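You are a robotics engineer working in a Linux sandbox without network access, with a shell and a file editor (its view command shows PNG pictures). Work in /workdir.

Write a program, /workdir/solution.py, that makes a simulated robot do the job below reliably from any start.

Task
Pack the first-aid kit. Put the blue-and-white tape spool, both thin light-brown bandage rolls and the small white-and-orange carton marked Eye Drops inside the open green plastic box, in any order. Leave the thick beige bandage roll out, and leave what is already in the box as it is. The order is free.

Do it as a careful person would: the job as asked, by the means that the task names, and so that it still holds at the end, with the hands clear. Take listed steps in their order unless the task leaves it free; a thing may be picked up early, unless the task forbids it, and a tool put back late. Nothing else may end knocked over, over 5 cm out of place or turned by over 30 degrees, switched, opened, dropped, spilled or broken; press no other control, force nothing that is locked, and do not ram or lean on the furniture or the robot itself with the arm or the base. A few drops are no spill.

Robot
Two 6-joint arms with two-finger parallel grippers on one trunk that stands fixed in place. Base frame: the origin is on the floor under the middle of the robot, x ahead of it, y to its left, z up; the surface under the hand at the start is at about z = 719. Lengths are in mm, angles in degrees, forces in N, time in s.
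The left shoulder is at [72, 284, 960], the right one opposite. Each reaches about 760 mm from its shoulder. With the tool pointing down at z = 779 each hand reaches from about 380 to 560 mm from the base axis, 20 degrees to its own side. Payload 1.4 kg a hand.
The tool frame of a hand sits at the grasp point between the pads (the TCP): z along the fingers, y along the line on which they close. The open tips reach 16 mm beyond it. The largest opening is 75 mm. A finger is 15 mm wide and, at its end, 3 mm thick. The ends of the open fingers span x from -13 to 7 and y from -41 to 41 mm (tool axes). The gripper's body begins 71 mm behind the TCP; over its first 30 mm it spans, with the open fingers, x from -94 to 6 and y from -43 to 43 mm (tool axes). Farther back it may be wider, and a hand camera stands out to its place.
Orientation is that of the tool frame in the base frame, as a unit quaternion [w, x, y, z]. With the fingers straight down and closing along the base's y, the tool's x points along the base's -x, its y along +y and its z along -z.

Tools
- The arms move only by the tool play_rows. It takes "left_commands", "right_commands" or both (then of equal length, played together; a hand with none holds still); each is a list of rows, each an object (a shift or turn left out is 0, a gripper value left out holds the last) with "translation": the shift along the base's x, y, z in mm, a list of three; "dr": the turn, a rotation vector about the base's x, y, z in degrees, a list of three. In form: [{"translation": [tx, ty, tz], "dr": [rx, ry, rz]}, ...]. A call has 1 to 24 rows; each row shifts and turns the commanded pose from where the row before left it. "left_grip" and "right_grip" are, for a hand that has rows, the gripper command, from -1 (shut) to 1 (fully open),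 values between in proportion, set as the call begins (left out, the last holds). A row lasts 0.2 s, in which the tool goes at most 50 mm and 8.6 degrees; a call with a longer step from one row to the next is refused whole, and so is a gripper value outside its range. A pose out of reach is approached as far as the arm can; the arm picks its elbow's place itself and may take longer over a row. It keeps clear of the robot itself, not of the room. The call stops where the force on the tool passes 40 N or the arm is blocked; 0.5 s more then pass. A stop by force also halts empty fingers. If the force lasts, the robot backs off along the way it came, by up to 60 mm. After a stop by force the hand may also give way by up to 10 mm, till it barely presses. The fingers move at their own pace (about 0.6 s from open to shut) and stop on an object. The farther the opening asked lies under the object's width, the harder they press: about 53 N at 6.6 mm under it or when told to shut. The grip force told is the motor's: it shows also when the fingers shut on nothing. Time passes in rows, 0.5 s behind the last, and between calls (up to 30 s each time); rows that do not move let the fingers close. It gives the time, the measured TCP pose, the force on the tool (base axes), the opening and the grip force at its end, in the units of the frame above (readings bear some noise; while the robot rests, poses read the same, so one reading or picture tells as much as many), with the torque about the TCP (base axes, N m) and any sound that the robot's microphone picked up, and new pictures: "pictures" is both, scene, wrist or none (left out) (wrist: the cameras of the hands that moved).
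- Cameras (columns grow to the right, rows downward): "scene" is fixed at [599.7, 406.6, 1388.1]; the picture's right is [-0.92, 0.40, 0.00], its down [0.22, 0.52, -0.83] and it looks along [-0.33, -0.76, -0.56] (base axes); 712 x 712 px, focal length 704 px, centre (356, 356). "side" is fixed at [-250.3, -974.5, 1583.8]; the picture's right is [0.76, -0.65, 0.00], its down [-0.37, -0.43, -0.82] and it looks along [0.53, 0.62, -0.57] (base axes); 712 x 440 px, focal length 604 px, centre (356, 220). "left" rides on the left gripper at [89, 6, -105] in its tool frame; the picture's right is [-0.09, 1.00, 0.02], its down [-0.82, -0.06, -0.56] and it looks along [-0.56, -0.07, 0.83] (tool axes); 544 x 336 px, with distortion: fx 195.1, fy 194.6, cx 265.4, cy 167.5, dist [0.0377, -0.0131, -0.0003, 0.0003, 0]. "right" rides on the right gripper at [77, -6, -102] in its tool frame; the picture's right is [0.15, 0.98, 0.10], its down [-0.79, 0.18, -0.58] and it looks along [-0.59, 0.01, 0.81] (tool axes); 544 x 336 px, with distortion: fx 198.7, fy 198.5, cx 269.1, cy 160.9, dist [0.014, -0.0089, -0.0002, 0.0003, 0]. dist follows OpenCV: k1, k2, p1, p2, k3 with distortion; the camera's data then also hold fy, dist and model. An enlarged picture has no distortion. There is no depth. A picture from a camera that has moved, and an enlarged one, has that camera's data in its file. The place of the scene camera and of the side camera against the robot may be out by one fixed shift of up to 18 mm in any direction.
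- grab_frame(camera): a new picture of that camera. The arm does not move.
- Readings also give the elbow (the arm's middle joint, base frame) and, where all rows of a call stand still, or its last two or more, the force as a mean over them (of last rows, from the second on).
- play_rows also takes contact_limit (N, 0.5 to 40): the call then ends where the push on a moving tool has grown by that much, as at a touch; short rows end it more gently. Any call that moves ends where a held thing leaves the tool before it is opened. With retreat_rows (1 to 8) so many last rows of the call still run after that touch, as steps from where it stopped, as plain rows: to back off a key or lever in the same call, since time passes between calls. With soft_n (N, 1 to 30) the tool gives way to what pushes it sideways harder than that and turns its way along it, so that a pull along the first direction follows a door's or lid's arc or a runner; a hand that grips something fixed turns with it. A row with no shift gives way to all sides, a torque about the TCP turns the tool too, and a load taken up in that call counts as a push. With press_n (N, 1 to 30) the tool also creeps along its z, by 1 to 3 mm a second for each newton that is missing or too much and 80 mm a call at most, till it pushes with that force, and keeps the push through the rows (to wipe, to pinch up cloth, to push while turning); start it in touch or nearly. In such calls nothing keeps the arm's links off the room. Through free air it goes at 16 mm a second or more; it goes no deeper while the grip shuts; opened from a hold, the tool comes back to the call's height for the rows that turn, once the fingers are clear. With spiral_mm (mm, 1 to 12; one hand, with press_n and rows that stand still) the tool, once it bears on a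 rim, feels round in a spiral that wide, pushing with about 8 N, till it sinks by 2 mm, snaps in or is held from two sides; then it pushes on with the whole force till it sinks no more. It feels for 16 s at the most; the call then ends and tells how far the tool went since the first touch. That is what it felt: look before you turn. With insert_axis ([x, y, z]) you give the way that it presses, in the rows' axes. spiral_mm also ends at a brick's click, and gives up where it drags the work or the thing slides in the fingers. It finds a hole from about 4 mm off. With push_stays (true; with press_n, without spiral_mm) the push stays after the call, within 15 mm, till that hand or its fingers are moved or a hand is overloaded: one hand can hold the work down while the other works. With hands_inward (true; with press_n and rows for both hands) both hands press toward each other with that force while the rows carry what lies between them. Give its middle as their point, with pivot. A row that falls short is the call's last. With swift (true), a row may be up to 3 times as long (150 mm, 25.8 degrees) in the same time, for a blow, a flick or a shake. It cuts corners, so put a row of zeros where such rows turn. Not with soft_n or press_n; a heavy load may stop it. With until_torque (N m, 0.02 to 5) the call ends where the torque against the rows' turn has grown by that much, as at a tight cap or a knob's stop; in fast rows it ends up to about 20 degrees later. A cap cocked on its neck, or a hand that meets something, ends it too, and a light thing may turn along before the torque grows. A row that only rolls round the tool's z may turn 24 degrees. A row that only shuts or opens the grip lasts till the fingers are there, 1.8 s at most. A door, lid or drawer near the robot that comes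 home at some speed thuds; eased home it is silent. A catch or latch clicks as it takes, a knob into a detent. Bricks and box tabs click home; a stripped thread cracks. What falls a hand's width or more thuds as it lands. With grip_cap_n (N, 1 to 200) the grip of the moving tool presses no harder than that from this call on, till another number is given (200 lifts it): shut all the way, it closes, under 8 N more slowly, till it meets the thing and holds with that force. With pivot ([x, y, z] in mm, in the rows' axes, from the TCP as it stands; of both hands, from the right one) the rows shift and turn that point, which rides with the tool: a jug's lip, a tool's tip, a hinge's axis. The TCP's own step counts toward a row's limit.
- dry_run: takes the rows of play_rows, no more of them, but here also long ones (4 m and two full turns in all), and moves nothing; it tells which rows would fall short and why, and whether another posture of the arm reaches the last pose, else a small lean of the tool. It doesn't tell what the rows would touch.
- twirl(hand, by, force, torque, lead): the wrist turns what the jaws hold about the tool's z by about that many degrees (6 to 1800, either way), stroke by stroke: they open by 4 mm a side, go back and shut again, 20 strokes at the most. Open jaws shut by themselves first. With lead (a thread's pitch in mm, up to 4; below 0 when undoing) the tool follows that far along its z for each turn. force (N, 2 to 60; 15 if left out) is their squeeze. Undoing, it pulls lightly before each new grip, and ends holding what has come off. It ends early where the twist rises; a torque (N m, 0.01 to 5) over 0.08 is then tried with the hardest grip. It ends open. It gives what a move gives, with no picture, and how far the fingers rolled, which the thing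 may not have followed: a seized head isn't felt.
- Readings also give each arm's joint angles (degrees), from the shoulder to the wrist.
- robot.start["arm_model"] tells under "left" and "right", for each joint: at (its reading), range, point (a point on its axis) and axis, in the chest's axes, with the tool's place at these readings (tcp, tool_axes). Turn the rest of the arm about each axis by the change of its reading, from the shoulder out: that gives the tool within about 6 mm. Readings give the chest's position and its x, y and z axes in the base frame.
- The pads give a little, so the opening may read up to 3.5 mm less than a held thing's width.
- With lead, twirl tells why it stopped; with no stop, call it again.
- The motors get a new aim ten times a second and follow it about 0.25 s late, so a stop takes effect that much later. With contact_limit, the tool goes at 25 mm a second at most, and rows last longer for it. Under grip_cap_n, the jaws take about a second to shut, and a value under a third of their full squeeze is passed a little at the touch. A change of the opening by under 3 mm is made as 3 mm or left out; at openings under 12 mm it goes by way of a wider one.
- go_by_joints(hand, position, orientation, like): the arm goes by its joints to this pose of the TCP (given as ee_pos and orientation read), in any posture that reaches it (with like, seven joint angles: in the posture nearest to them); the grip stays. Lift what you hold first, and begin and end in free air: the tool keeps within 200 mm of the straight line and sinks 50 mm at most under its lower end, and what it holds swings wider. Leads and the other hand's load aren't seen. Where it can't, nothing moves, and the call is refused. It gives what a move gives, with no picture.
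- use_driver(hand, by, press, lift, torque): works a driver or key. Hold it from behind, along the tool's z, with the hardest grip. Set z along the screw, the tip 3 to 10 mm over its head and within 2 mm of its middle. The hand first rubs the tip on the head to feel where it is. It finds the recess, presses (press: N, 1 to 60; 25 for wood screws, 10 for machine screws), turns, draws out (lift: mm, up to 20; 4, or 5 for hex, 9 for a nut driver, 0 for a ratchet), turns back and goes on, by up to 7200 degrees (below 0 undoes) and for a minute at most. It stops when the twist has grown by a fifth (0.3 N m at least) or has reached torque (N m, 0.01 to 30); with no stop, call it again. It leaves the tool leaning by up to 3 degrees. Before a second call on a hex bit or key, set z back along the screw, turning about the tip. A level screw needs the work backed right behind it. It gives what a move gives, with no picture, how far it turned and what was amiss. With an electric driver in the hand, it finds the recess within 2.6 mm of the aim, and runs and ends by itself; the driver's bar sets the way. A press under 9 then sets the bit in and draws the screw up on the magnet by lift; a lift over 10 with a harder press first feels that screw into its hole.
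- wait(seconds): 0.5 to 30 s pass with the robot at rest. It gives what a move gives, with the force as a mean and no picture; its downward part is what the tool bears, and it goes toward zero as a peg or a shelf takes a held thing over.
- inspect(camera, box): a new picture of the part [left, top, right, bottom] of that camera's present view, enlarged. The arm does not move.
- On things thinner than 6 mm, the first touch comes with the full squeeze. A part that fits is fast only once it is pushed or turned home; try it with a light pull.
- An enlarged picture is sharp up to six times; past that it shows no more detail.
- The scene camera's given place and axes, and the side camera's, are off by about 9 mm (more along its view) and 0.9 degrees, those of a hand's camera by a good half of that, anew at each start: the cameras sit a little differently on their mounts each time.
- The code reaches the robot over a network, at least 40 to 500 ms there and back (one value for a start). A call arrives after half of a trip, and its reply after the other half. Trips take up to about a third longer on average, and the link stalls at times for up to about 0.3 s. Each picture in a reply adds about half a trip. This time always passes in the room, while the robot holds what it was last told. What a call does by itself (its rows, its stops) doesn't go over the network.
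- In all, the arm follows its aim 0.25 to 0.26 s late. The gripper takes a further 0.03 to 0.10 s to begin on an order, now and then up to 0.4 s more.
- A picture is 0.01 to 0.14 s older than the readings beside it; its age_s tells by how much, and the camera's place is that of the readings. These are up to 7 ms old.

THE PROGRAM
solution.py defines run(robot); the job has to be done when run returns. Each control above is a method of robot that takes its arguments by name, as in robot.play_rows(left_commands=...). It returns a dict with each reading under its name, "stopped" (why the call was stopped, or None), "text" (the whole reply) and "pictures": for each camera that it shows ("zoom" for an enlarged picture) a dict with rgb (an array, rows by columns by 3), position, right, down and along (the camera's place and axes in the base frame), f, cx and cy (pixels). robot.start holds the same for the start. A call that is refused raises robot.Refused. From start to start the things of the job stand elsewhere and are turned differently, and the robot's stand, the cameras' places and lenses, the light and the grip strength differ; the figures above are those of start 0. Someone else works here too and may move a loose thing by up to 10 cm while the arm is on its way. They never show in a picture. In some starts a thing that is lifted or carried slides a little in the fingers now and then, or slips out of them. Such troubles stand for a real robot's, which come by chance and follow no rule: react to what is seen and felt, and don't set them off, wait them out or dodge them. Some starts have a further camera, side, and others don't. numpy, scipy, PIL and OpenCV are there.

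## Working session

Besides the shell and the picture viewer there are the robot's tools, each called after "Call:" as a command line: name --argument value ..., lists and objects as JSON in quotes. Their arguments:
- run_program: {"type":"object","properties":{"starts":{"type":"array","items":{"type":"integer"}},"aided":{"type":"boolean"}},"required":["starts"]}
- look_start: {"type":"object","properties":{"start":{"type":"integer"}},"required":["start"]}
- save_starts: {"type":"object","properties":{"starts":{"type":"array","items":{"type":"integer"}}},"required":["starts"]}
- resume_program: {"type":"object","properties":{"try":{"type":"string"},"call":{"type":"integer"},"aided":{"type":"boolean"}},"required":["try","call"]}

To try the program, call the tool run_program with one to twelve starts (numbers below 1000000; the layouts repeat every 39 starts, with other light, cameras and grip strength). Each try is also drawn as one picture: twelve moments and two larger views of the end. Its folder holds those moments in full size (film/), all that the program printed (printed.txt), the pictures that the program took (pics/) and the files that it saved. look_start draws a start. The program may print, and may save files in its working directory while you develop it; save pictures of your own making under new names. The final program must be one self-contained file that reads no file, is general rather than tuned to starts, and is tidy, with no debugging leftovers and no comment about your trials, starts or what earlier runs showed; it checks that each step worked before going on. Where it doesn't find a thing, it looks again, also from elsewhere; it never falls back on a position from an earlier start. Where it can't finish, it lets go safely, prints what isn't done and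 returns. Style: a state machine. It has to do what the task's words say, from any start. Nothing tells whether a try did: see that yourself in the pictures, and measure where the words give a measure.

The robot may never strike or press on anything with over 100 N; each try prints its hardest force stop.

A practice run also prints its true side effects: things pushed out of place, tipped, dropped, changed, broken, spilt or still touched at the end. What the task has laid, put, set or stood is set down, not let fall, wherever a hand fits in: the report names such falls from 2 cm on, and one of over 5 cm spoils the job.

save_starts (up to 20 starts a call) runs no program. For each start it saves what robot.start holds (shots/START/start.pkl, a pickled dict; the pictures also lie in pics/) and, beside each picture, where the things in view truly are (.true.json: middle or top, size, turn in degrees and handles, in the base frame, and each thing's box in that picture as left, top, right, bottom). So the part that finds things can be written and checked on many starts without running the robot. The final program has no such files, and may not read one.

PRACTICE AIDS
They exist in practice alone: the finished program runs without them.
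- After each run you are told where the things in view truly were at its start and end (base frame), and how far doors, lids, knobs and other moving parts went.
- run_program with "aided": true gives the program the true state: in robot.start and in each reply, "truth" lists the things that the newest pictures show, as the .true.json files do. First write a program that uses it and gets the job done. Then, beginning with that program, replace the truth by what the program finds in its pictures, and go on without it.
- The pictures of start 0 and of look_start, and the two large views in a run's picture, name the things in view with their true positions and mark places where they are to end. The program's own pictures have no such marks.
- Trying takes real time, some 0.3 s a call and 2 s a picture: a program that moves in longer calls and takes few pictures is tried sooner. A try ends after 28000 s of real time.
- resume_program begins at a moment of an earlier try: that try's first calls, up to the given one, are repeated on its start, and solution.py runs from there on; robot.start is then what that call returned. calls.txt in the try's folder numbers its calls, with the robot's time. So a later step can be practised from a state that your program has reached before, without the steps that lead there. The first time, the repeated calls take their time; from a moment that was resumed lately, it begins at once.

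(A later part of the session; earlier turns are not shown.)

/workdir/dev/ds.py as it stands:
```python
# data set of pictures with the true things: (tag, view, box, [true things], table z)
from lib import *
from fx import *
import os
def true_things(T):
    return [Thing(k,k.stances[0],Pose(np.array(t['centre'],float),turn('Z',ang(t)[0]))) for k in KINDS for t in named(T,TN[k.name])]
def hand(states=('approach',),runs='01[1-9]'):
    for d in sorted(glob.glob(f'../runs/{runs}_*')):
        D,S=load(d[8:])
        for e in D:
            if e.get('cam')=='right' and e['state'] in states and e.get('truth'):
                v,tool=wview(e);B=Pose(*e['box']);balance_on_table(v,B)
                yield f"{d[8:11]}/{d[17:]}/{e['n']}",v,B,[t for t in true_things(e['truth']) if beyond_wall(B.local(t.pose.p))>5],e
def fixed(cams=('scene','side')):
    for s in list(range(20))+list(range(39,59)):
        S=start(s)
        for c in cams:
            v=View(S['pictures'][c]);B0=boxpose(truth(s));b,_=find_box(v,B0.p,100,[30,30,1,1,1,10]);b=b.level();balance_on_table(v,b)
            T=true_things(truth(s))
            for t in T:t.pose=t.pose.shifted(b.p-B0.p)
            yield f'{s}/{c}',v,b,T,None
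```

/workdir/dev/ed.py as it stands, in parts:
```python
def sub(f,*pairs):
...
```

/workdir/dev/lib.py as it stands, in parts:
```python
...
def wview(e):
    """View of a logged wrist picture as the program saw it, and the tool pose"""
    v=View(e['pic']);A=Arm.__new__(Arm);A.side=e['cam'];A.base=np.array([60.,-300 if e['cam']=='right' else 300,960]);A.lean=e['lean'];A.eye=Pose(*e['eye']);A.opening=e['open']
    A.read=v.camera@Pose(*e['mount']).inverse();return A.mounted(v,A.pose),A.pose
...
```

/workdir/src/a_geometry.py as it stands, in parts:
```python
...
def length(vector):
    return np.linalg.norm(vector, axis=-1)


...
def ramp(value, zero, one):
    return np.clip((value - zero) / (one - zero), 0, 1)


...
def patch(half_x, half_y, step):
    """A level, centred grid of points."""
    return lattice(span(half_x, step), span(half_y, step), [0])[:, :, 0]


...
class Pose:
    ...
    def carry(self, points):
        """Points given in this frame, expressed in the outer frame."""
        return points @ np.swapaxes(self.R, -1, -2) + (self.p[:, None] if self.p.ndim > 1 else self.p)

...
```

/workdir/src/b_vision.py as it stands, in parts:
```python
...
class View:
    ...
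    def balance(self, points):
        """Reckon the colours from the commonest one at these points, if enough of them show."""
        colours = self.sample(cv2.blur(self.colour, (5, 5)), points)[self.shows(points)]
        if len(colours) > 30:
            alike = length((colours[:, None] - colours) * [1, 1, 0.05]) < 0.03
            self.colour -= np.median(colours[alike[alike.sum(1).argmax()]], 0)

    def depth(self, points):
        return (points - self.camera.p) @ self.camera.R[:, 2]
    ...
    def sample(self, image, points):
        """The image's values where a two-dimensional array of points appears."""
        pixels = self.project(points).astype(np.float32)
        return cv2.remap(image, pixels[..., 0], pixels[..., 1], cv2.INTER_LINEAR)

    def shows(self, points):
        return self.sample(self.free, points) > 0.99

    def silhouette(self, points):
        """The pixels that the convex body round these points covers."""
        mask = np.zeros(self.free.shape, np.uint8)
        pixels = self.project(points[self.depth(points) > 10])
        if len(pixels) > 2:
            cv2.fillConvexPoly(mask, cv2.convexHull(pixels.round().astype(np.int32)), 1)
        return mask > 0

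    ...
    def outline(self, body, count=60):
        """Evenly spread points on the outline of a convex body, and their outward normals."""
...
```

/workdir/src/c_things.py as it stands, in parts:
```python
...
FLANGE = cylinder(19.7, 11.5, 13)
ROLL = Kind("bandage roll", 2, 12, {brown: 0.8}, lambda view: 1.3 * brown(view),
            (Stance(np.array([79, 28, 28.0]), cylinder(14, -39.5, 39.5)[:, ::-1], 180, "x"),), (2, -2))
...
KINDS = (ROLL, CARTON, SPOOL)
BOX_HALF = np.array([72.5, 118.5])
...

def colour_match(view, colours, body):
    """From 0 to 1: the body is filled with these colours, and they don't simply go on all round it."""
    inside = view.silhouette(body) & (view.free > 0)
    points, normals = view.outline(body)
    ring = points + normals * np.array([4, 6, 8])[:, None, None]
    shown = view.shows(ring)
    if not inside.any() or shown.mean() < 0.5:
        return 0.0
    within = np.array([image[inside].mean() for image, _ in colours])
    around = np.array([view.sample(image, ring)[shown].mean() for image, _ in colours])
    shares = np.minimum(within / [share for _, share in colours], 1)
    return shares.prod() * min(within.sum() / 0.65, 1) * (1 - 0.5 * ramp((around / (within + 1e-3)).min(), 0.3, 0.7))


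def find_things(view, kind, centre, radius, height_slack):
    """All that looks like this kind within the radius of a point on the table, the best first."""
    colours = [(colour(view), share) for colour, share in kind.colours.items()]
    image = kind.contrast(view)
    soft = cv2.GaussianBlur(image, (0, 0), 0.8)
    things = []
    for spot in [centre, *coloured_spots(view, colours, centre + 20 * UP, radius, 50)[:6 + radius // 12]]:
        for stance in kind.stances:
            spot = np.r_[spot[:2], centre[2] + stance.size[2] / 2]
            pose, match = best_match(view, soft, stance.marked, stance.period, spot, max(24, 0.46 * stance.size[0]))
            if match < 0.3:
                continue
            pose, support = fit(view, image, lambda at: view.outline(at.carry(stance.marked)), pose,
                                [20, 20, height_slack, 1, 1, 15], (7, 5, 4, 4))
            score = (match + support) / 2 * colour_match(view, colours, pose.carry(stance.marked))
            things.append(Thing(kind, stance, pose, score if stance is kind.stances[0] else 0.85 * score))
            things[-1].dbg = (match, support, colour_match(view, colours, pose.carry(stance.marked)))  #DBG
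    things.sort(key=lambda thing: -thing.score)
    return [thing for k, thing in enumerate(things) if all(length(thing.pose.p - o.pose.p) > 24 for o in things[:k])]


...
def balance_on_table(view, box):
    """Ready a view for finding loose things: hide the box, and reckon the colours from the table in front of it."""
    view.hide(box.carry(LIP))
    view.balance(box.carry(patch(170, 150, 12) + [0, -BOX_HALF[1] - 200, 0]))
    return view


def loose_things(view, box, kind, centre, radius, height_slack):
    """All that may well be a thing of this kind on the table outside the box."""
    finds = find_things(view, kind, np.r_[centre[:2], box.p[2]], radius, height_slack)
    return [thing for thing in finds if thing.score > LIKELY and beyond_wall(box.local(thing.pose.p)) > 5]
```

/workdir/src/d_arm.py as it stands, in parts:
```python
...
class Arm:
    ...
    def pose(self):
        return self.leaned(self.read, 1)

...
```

View /workdir/view/a.png

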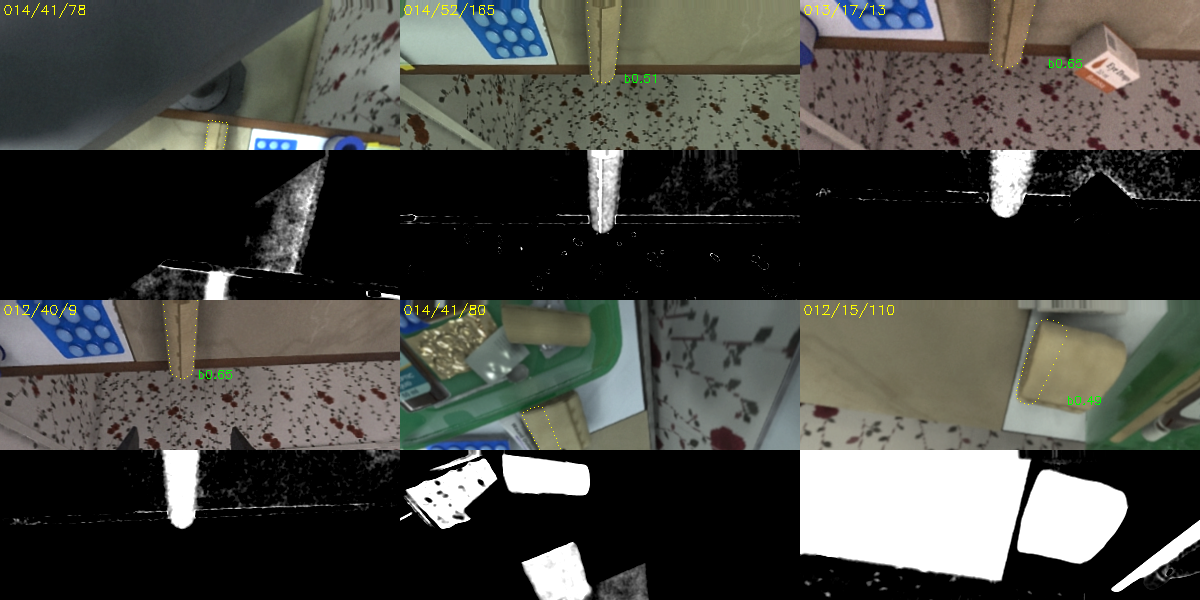

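```bash
cd /workdir/dev && cat > e43.py <<'E'
# summary of true/false scores: hand approach pictures and fixed cameras
from ds import *
def summary(name,tp,fp):
    tp.sort();fp.sort(reverse=True);f=lambda L:' '.join(f'{s:.2f}:{t}' for s,t in L)
    print(name,len(tp),'q10/50',np.percentile([x[0] for x in tp],[10,50]).round(2)*100,'| low',f(tp[:5]),'| false',f(fp[:5]),flush=True)
for src in sys.argv[2:]:
  R={K:([],[]) for K in KINDS if K.name[0] in sys.argv[1]}
  for tag,v,B,T,e in (fixed((src,)) if src in('scene','side') else hand((src,))):
    for K,(tp,fp) in R.items():
        if src=='approach' and e['kind']!=K.name:continue
        c,r=(B.carry(np.array([0,-170.,0])),450) if not e else (e['thing'][0],140) if src=='approach' else (wview(e)[1].carry(np.array([-60.,0,0])),260)
        F=loose_things(v,B,K,c,r,4 if e else 1);TT=[t for t in T if t.kind is K]
        for t in TT:
            if length((t.pose.p-c)[:2])<(45 if src=='approach' else r) and (src=='approach' or v.shows(t.pose.carry(t.stance.marked)[None]).mean()>.8):
                f=[f for f in F if length((f.pose.p-t.pose.p)[:2])<30][:1];tp.append((f[0].score if f else 0,tag))
        fp+=[(f.score,tag) for f in F if all(length((f.pose.p-t.pose.p)[:2])>55 for t in TT)]
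  for K,(tp,fp) in R.items(): summary(src+' '+K.name[0],tp,fp)
E
(python e43.py bet approach sweep > /tmp/a.txt & python e43.py bet scene side > /tmp/b.txt; wait; cat /tmp/a.txt /tmp/b.txt)
python - <<'E'
from ed import sub
sub('c_things.py',('def colour_match','def find_things'),'''def colour_match(view, colours, body):
    """From 0 to 1: the body is filled with these colours, and they don't simply go on all round it."""
    inside = view.silhouette(body) & (view.free > 0)
    points, normals = view.outline(body)
    ring = points + normals * np.array([4, 6, 8])[:, None, None]
    shown = view.shows(ring)
    if not inside.any() or shown.mean() < 0.5:
        return 0.0
    within = np.array([image[inside].mean() for image, _ in colours])
    around = np.array([view.sample(image, ring)[shown].mean() for image, _ in colours])
    shares = np.minimum(within / [share for _, share in colours], 1)
    return shares.prod() * min(within.sum() / 0.65, 1) * (1 - 0.5 * ramp((around / (within + 1e-3)).min(), 0.3, 0.7))


def enclosure(view, image, body):
    """From 0 to 1: how well the image drops along the body's outline on the whole, and along its weakest quarter."""
    points, normals = view.outline(body)
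    inner, outer = (points + normals * np.array(steps)[:, None, None] for steps in ([-3, -5], [3, 5]))
    drop = np.atleast_3d(view.sample(image, inner) - view.sample(image, outer)).max(-1).mean(0)
    drop = np.where(view.shows(np.r_[inner, outer]).all(0), ramp(drop, 0.1, 0.7), 0.6)
    return drop.mean(), ndimage.uniform_filter1d(drop, len(drop) // 4, mode="wrap").min()


''',
'''            score = (match + support) / 2 * colour_match(view, colours, pose.carry(stance.marked))
''','''            marked = pose.carry(stance.marked)
            score = np.mean([match, support, *enclosure(view, soft, marked)]) * colour_match(view, colours, marked)
''','dbg = (match, support, colour','dbg = (match, support, *enclosure(view, soft, marked), colour',
'''    view.balance(box.carry(patch(170, 150, 12) + [0, -BOX_HALF[1] - 200, 0]))
''','''    if not view.balance(box.carry(patch(170, 150, 12) + [0, -BOX_HALF[1] - 200, 0])):
        view.balance(box.carry(np.concatenate([patch(80, 170, 12) + [x, 0, 0] for x in (-290, 290)])))
''','from the table in front of it.','from the table near it.',
'{brown: 0.8}','{brown: 0.7}')
sub('b_vision.py','''argmax()]], 0)
''','''argmax()]], 0)
        return len(colours) > 30
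''','at these points, if enough of them show."""','at these points; tell whether enough of them show for it."""')
E
echo; (python e43.py bet approach sweep > /tmp/a.txt & python e43.py bet scene side > /tmp/b.txt; wait; cat /tmp/a.txt /tmp/b.txt)
```

```text
approach b 70 q10/50 [ 58.0  77.0] | low 0.51:014/41/78 0.51:014/52/165 0.52:014/52/13 0.52:014/52/180 0.53:014/41/68 | false 0.51:014/41/80 0.49:012/15/110 0.46:012/15/269 0.45:012/15/330 0.44:012/15/107
approach e 32 q10/50 [ 79.0  90.0] | low 0.67:012/15/125 0.73:012/15/132 0.78:013/15/102 0.78:011/3/100 0.82:011/7/103 | false 
approach t 74 q10/50 [ 75.0  98.0] | low 0.00:011/2/145 0.00:012/15/301 0.00:012/15/321 0.00:012/15/349 0.00:012/15/362 | false 0.35:011/2/148
sweep b 9 q10/50 [  0.0  36.0] | low 0.00:014/52/170 0.00:014/52/68 0.34:014/52/74 0.35:014/52/176 0.36:014/41/87 | false 0.55:011/15/197 0.50:011/15/197 0.50:012/15/342 0.50:012/15/314 0.46:011/15/206
sweep e 8 q10/50 [ 57.0  74.0] | low 0.56:012/15/118 0.57:012/15/120 0.60:014/52/70 0.71:014/52/68 0.77:014/52/72 | false 0.34:011/15/182
sweep t 9 q10/50 [ 91.0  97.0] | low 0.91:014/41/87 0.91:012/15/120 0.96:014/41/89 0.96:011/15/171 0.97:011/15/193 | false 0.48:014/41/91 0.45:014/41/85 0.45:012/15/118 0.39:012/15/256 0.39:012/15/112
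scene b 80 q10/50 [ 62.0  77.0] | low 0.50:18/scene 0.56:52/scene 0.58:0/scene 0.61:19/scene 0.61:18/scene | false 0.53:43/scene 0.48:1/scene 0.46:40/scene 0.46:53/scene 0.45:15/scene
scene e 40 q10/50 [ 72.0  83.0] | low 0.57:45/scene 0.63:5/scene 0.70:1/scene 0.70:16/scene 0.72:6/scene | false 0.54:1/scene 0.54:42/scene 0.53:53/scene 0.53:40/scene 0.53:45/scene
scene t 40 q10/50 [  95.0  100.0] | low 0.93:41/scene 0.93:1/scene 0.94:3/scene 0.95:40/scene 0.95:14/scene | false 0.49:55/scene 0.45:6/scene 0.44:42/scene 0.42:50/scene 0.42:5/scene
side b 80 q10/50 [ 45.0  63.0] | low 0.00:2/side 0.00:41/side 0.34:50/side 0.34:41/side 0.35:4/side | false 0.58:14/side 0.50:6/side 0.49:11/side 0.47:46/side 0.47:0/side
side e 40 q10/50 [ 52.0  76.0] | low 0.00:2/side 0.00:49/side 0.38:4/side 0.50:48/side 0.53:57/side | false 0.59:15/side 0.59:47/side 0.55:7/side 0.54:53/side 0.54:1/side
side t 33 q10/50 [ 93.0  99.0] | low 0.91:50/side 0.92:4/side 0.93:41/side 0.93:43/side 0.95:17/side | false 0.69:2/side 0.50:12/side 0.50:42/side 0.43:58/side 0.42:3/side

approach b 70 q10/50 [ 72.0  82.0] | low 0.65:014/52/180 0.66:014/52/13 0.67:014/52/165 0.68:013/17/13 0.69:014/52/15 | false 0.42:012/15/330 0.41:014/41/80 0.41:012/15/254 0.41:012/15/110 0.36:012/15/269
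approach e 32 q10/50 [ 82.0  93.0] | low 0.73:012/15/132 0.75:012/15/125 0.79:014/54/106 0.82:013/14/109 0.82:013/8/113 | false 
approach t 74 q10/50 [ 73.0  96.0] | low 0.00:011/2/145 0.00:012/15/301 0.00:012/15/321 0.00:012/15/349 0.00:012/15/362 | false 
sweep b 9 q10/50 [ 30.0  58.0] | low 0.00:014/52/68 0.38:014/52/170 0.52:014/41/87 0.53:014/52/74 0.58:014/52/176 | false 0.58:011/15/197 0.52:014/52/168 0.48:011/15/197 0.48:012/15/332 0.48:012/15/314
sweep e 8 q10/50 [ 71.0  82.0] | low 0.58:012/15/118 0.77:012/15/120 0.80:014/52/70 0.81:014/52/72 0.83:014/52/68 | false 
sweep t 9 q10/50 [ 95.0  99.0] | low 0.95:014/41/87 0.95:012/15/120 0.98:014/41/89 0.98:011/15/171 0.99:011/15/193 | false 0.46:014/41/91 0.40:014/41/85 0.39:012/15/118 0.34:011/15/148 0.33:012/15/112
scene b 80 q10/50 [ 71.0  85.0] | low 0.50:0/scene 0.51:11/scene 0.55:11/scene 0.61:58/scene 0.61:4/scene | false 0.57:15/scene 0.51:49/scene 0.48:43/scene 0.47:3/scene 0.40:55/scene
scene e 40 q10/50 [ 78.0  89.0] | low 0.67:45/scene 0.73:0/scene 0.74:16/scene 0.77:5/scene 0.78:40/scene | false 0.60:42/scene 0.54:56/scene 0.53:15/scene 0.49:45/scene 0.49:16/scene
scene t 40 q10/50 [  97.0  100.0] | low 0.84:1/scene 0.85:40/scene 0.86:2/scene 0.96:3/scene 0.97:41/scene | false 0.56:6/scene 0.46:55/scene 0.43:50/scene 0.43:42/scene 0.39:11/scene
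side b 80 q10/50 [ 53.0  73.0] | low 0.00:2/side 0.38:0/side 0.44:10/side 0.47:51/side 0.47:19/side | false 0.66:14/side 0.48:2/side 0.41:42/side 0.39:7/side 0.39:7/side
side e 40 q10/50 [ 63.0  84.0] | low 0.00:2/side 0.00:49/side 0.59:1/side 0.61:57/side 0.63:19/side | false 0.54:15/side 0.53:7/side 0.52:7/side 0.51:12/side 0.51:53/side
side t 33 q10/50 [ 96.0  99.0] | low 0.85:12/side 0.89:45/side 0.96:50/side 0.96:4/side 0.96:41/side | false 0.72:2/side 0.49:12/side 0.46:58/side 0.42:40/side 0.42:6/side
```

```bash
cd /workdir; ls; wc -l src/*; cat src/a_geometry.py src/b_vision.py
```

```text
dev
pics
runs
shots
solution.py
src
start0
view
  127 src/a_geometry.py
  111 src/b_vision.py
  220 src/c_things.py
  239 src/d_arm.py
  302 src/e_plan.py
  405 src/f_job.py
   42 src/z_debug.py
 1446 total
"""Pack the tape spool, the two thin bandage rolls and the eye-drop carton into the green first-aid box.

The fixed cameras tell roughly where the box and the things are. The hand camera measures each thing against the
fingers before it is gripped, and maps what lies in the box so that each thing is set down on a level, free spot.
Lengths are in mm, angles in degrees, forces in N.
"""
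from collections import Counter
from dataclasses import dataclass, replace
from enum import Enum, auto
from functools import cached_property

import cv2
import numpy as np
from scipy import ndimage
from scipy.spatial.transform import Rotation

UP = np.array([0.0, 0.0, 1.0])


# ---------------------------------------------------------------- geometry

def from_rotvec(vector):
    return Rotation.from_rotvec(vector, degrees=True).as_matrix()


def to_rotvec(matrix):
    return Rotation.from_matrix(matrix).as_rotvec(degrees=True)


def turn(axes, *angles):
    """Rotation matrices for successive turns about the moving axes; the angles may be arrays."""
    matrix = np.eye(3)
    for axis, angle in zip(axes, angles):
        matrix = matrix @ from_rotvec(np.multiply.outer(angle, np.eye(3)["XYZ".index(axis)]))
    return matrix


def length(vector):
    return np.linalg.norm(vector, axis=-1)


def heading(vector):
    return np.degrees(np.arctan2(vector[..., 1], vector[..., 0]))


def ramp(value, zero, one):
    return np.clip((value - zero) / (one - zero), 0, 1)


def span(half, step):
    """Evenly spaced values from -half to half, with zero among them."""
    return np.arange(-(half // step), half // step + 1) * float(step)


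def lattice(*axes):
    """All combinations of the given values, as an array with one vector at each place."""
    return np.stack(np.meshgrid(*axes, indexing="ij"), -1).astype(float)


def combinations(*axes):
    return lattice(*axes).reshape(-1, len(axes))


def patch(half_x, half_y, step):
    """A level, centred grid of points."""
    return lattice(span(half_x, step), span(half_y, step), [0])[:, :, 0]


def rounded_rectangle(half_x, half_y, radius, z):
    """Points on the edge of a level rectangle with round corners."""
    angle = np.linspace(0, np.pi / 2, 7)
    corner = np.c_[half_x + radius * (np.cos(angle) - 1), half_y + radius * (np.sin(angle) - 1), np.full(7, z)]
    return np.concatenate([corner * [i, j, 1] for i in (1, -1) for j in (1, -1)])


def cylinder(radius, low, high):
    return np.concatenate([rounded_rectangle(radius, radius, radius, z) for z in (low, high)])


def block_distance(points, half):
    """Signed distance from a centred block (or rectangle) with these half sizes."""
    over = np.abs(points) - half
    return length(np.maximum(over, 0)) + np.minimum(over.max(-1), 0)


@dataclass
class Pose:
    """A place p and axes R, or a whole array of them."""
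    p: np.ndarray
    R: np.ndarray

    def __matmul__(self, other):
        return Pose(self.p + (self.R @ other.p[..., None])[..., 0], self.R @ other.R)

    def __getitem__(self, index):
        return Pose(self.p[index], self.R[index])

    def inverse(self):
        back = np.swapaxes(self.R, -1, -2)
        return Pose(-(back @ self.p[..., None])[..., 0], back)

    def carry(self, points):
        """Points given in this frame, expressed in the outer frame."""
        return points @ np.swapaxes(self.R, -1, -2) + (self.p[:, None] if self.p.ndim > 1 else self.p)

    def local(self, points):
        return (points - self.p) @ self.R

    def shifted(self, shift):
        return Pose(self.p + shift, self.R)

    def angle_to(self, other):
        return np.degrees(np.arccos(np.clip(((self.R * other.R).sum((-1, -2)) - 1) / 2, -1, 1)))

    def near(self, other, distance, angle):
        return length(self.p - other.p) < distance and self.angle_to(other) < angle

    def level(self):
        return Pose(self.p, turn("Z", heading(self.R[:, 0])))


def mean_pose(poses):
    axes = Rotation.from_matrix([pose.R for pose in poses]).mean().as_matrix()
    return Pose(np.mean([pose.p for pose in poses], 0), axes)


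ORIGIN = Pose(np.zeros(3), np.eye(3))
# ---------------------------------------------------------------- pictures

class View:
    """An undistorted picture, its camera, and its colours as logarithmic ratios that shading leaves alone."""

    def __init__(self, picture):
        self.camera = Pose(np.array(picture["position"], float),
                           np.array([picture["right"], picture["down"], picture["along"]], float).T)
        self.f = picture["f"]
        self.centre = np.array([picture["cx"], picture["cy"]]) - 0.5
        self.rgb = picture["rgb"]
        if "dist" in picture:
            ideal = np.array([[self.f, 0, picture["cx"]], [0, self.f, picture["cy"]], [0, 0, 1]])
            lens = ideal.copy()
            lens[1, 1] = picture["fy"]
            maps = cv2.initUndistortRectifyMap(lens, np.array(picture["dist"]), None, ideal,
                                               self.rgb.shape[1::-1], cv2.CV_32FC1)
            self.rgb = cv2.remap(self.rgb, *maps, cv2.INTER_LINEAR, borderMode=cv2.BORDER_REPLICATE)
        log = np.log(cv2.GaussianBlur(self.rgb.astype(np.float32), (0, 0), 0.8) + 6)
        self.colour = np.dstack([log[..., 0] - log[..., 1], log[..., 1] - log[..., 2], log.mean(-1)])
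        self.colour -= np.median(self.colour[::4, ::4], (0, 1))
        self.red, self.yellow, self.light = np.moveaxis(self.colour, -1, 0)
        self.free = np.ones(self.light.shape, np.float32)

    def balance(self, points):
        """Reckon the colours from the commonest one at these points; tell whether enough of them show for it."""
        colours = self.sample(cv2.blur(self.colour, (5, 5)), points)[self.shows(points)]
        if len(colours) > 30:
            alike = length((colours[:, None] - colours) * [1, 1, 0.05]) < 0.03
            self.colour -= np.median(colours[alike[alike.sum(1).argmax()]], 0)
        return len(colours) > 30

    def depth(self, points):
        return (points - self.camera.p) @ self.camera.R[:, 2]

    def project(self, points):
        local = self.camera.local(points)
        return self.f * local[..., :2] / np.maximum(local[..., 2:], 1) + self.centre

    def sample(self, image, points):
        """The image's values where a two-dimensional array of points appears."""
        pixels = self.project(points).astype(np.float32)
        return cv2.remap(image, pixels[..., 0], pixels[..., 1], cv2.INTER_LINEAR)

    def shows(self, points):
        return self.sample(self.free, points) > 0.99

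    def silhouette(self, points):
        """The pixels that the convex body round these points covers."""
        mask = np.zeros(self.free.shape, np.uint8)
        pixels = self.project(points[self.depth(points) > 10])
        if len(pixels) > 2:
            cv2.fillConvexPoly(mask, cv2.convexHull(pixels.round().astype(np.int32)), 1)
        return mask > 0

    def hide(self, points):
        self.free[self.silhouette(points)] = 0

    def across(self, points, tangents):
        """Unit vectors across both the line of sight and an edge that runs through the points."""
        normals = np.cross(tangents, points - self.camera.p)
        return normals / length(normals)[:, None]

    def outline(self, body, count=60):
        """Evenly spread points on the outline of a convex body, and their outward normals."""
        order = cv2.convexHull(self.project(body).astype(np.float32), returnPoints=False)[:, 0]
        corners = body[np.r_[order, order[0]]]
        sides = np.diff(corners, axis=0)
        rays = corners[1:] - self.camera.p
        run = np.r_[0, np.cumsum(length(np.cross(sides, rays)) / length(rays) + 1e-9)]
        at = (np.arange(count) + 0.5) * run[-1] / count
        side = np.searchsorted(run, at) - 1
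        points = corners[side] + sides[side] * ((at - run[side]) / np.diff(run)[side])[:, None]
        return points, self.across(points, sides[side])


def find_edges(view, image, points, normals, reach):
    """How far out from each point the image (any of its channels) drops most, by how much, and if the spot shows."""
    half, width = 15, 5
    steps = span(half + width, 1) * reach / half
    lines = points[:, None] + normals[:, None] * steps[:, None]
    side = np.arange(1, width + 1)
    drop = ndimage.correlate1d(np.atleast_3d(view.sample(image, lines)), np.r_[side, 0, -side[::-1]] / side.sum(), 1)
    shown = ndimage.minimum_filter1d(view.shows(lines), 2 * width + 1, axis=1)[:, width:-width]
    drop, steps = drop.max(-1)[:, width:-width] * shown, steps[width:-width]
    best = (np.tanh(drop / 2) * (1 - 0.4 * (steps / reach) ** 2))[:, 1:-1].argmax(1) + 1
    before, peak, after = (drop[np.arange(len(best)), best + k] for k in (-1, 0, 1))
    between = np.clip(0.5 * (before - after) / np.minimum(before - 2 * peak + after, -1e-6), -1, 1)
    return steps[best] + between * reach / half, peak, shown[:, half]


def fit(view, image, outline, pose, slack, reaches, prior=None, least_shown=0.7):
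    """Move a pose until outline(pose) lies on the image's edges; also tell the share of it that then does.

    slack tells how far the three coordinates and three angles may stray from the prior, in the prior's axes.
    """
    prior = prior or pose
    stiffness = np.diag(np.array(slack, float) ** -2)
    for reach in reaches:
        points, normals = outline(pose)
        offset, strength, shown = find_edges(view, image, points, normals, reach)
        found = shown & (strength > 0.3)
        slope = np.c_[normals @ prior.R, np.radians(np.cross(points - pose.p, normals)) @ prior.R]
        strayed = np.r_[prior.local(pose.p), to_rotvec(prior.R.T @ pose.R)]
        step = np.zeros(6)
        for scale in (0.5, 0.25, 0.17, 0.12, 0.12):
            weighted = slope.T * (found / (1 + ((offset - slope @ step) / max(reach * scale, 0.5)) ** 2))
            step = np.linalg.solve(weighted @ slope + stiffness, weighted @ offset - stiffness @ strayed)
        pose = Pose(pose.p + prior.R @ step[:3], from_rotvec(prior.R @ step[3:]) @ pose.R)
    close = np.abs(offset - slope @ step) < 0.8 + 0.7 * view.depth(points) / view.f
    return pose, (found & close).sum() / max(shown.sum(), least_shown * len(shown))
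```

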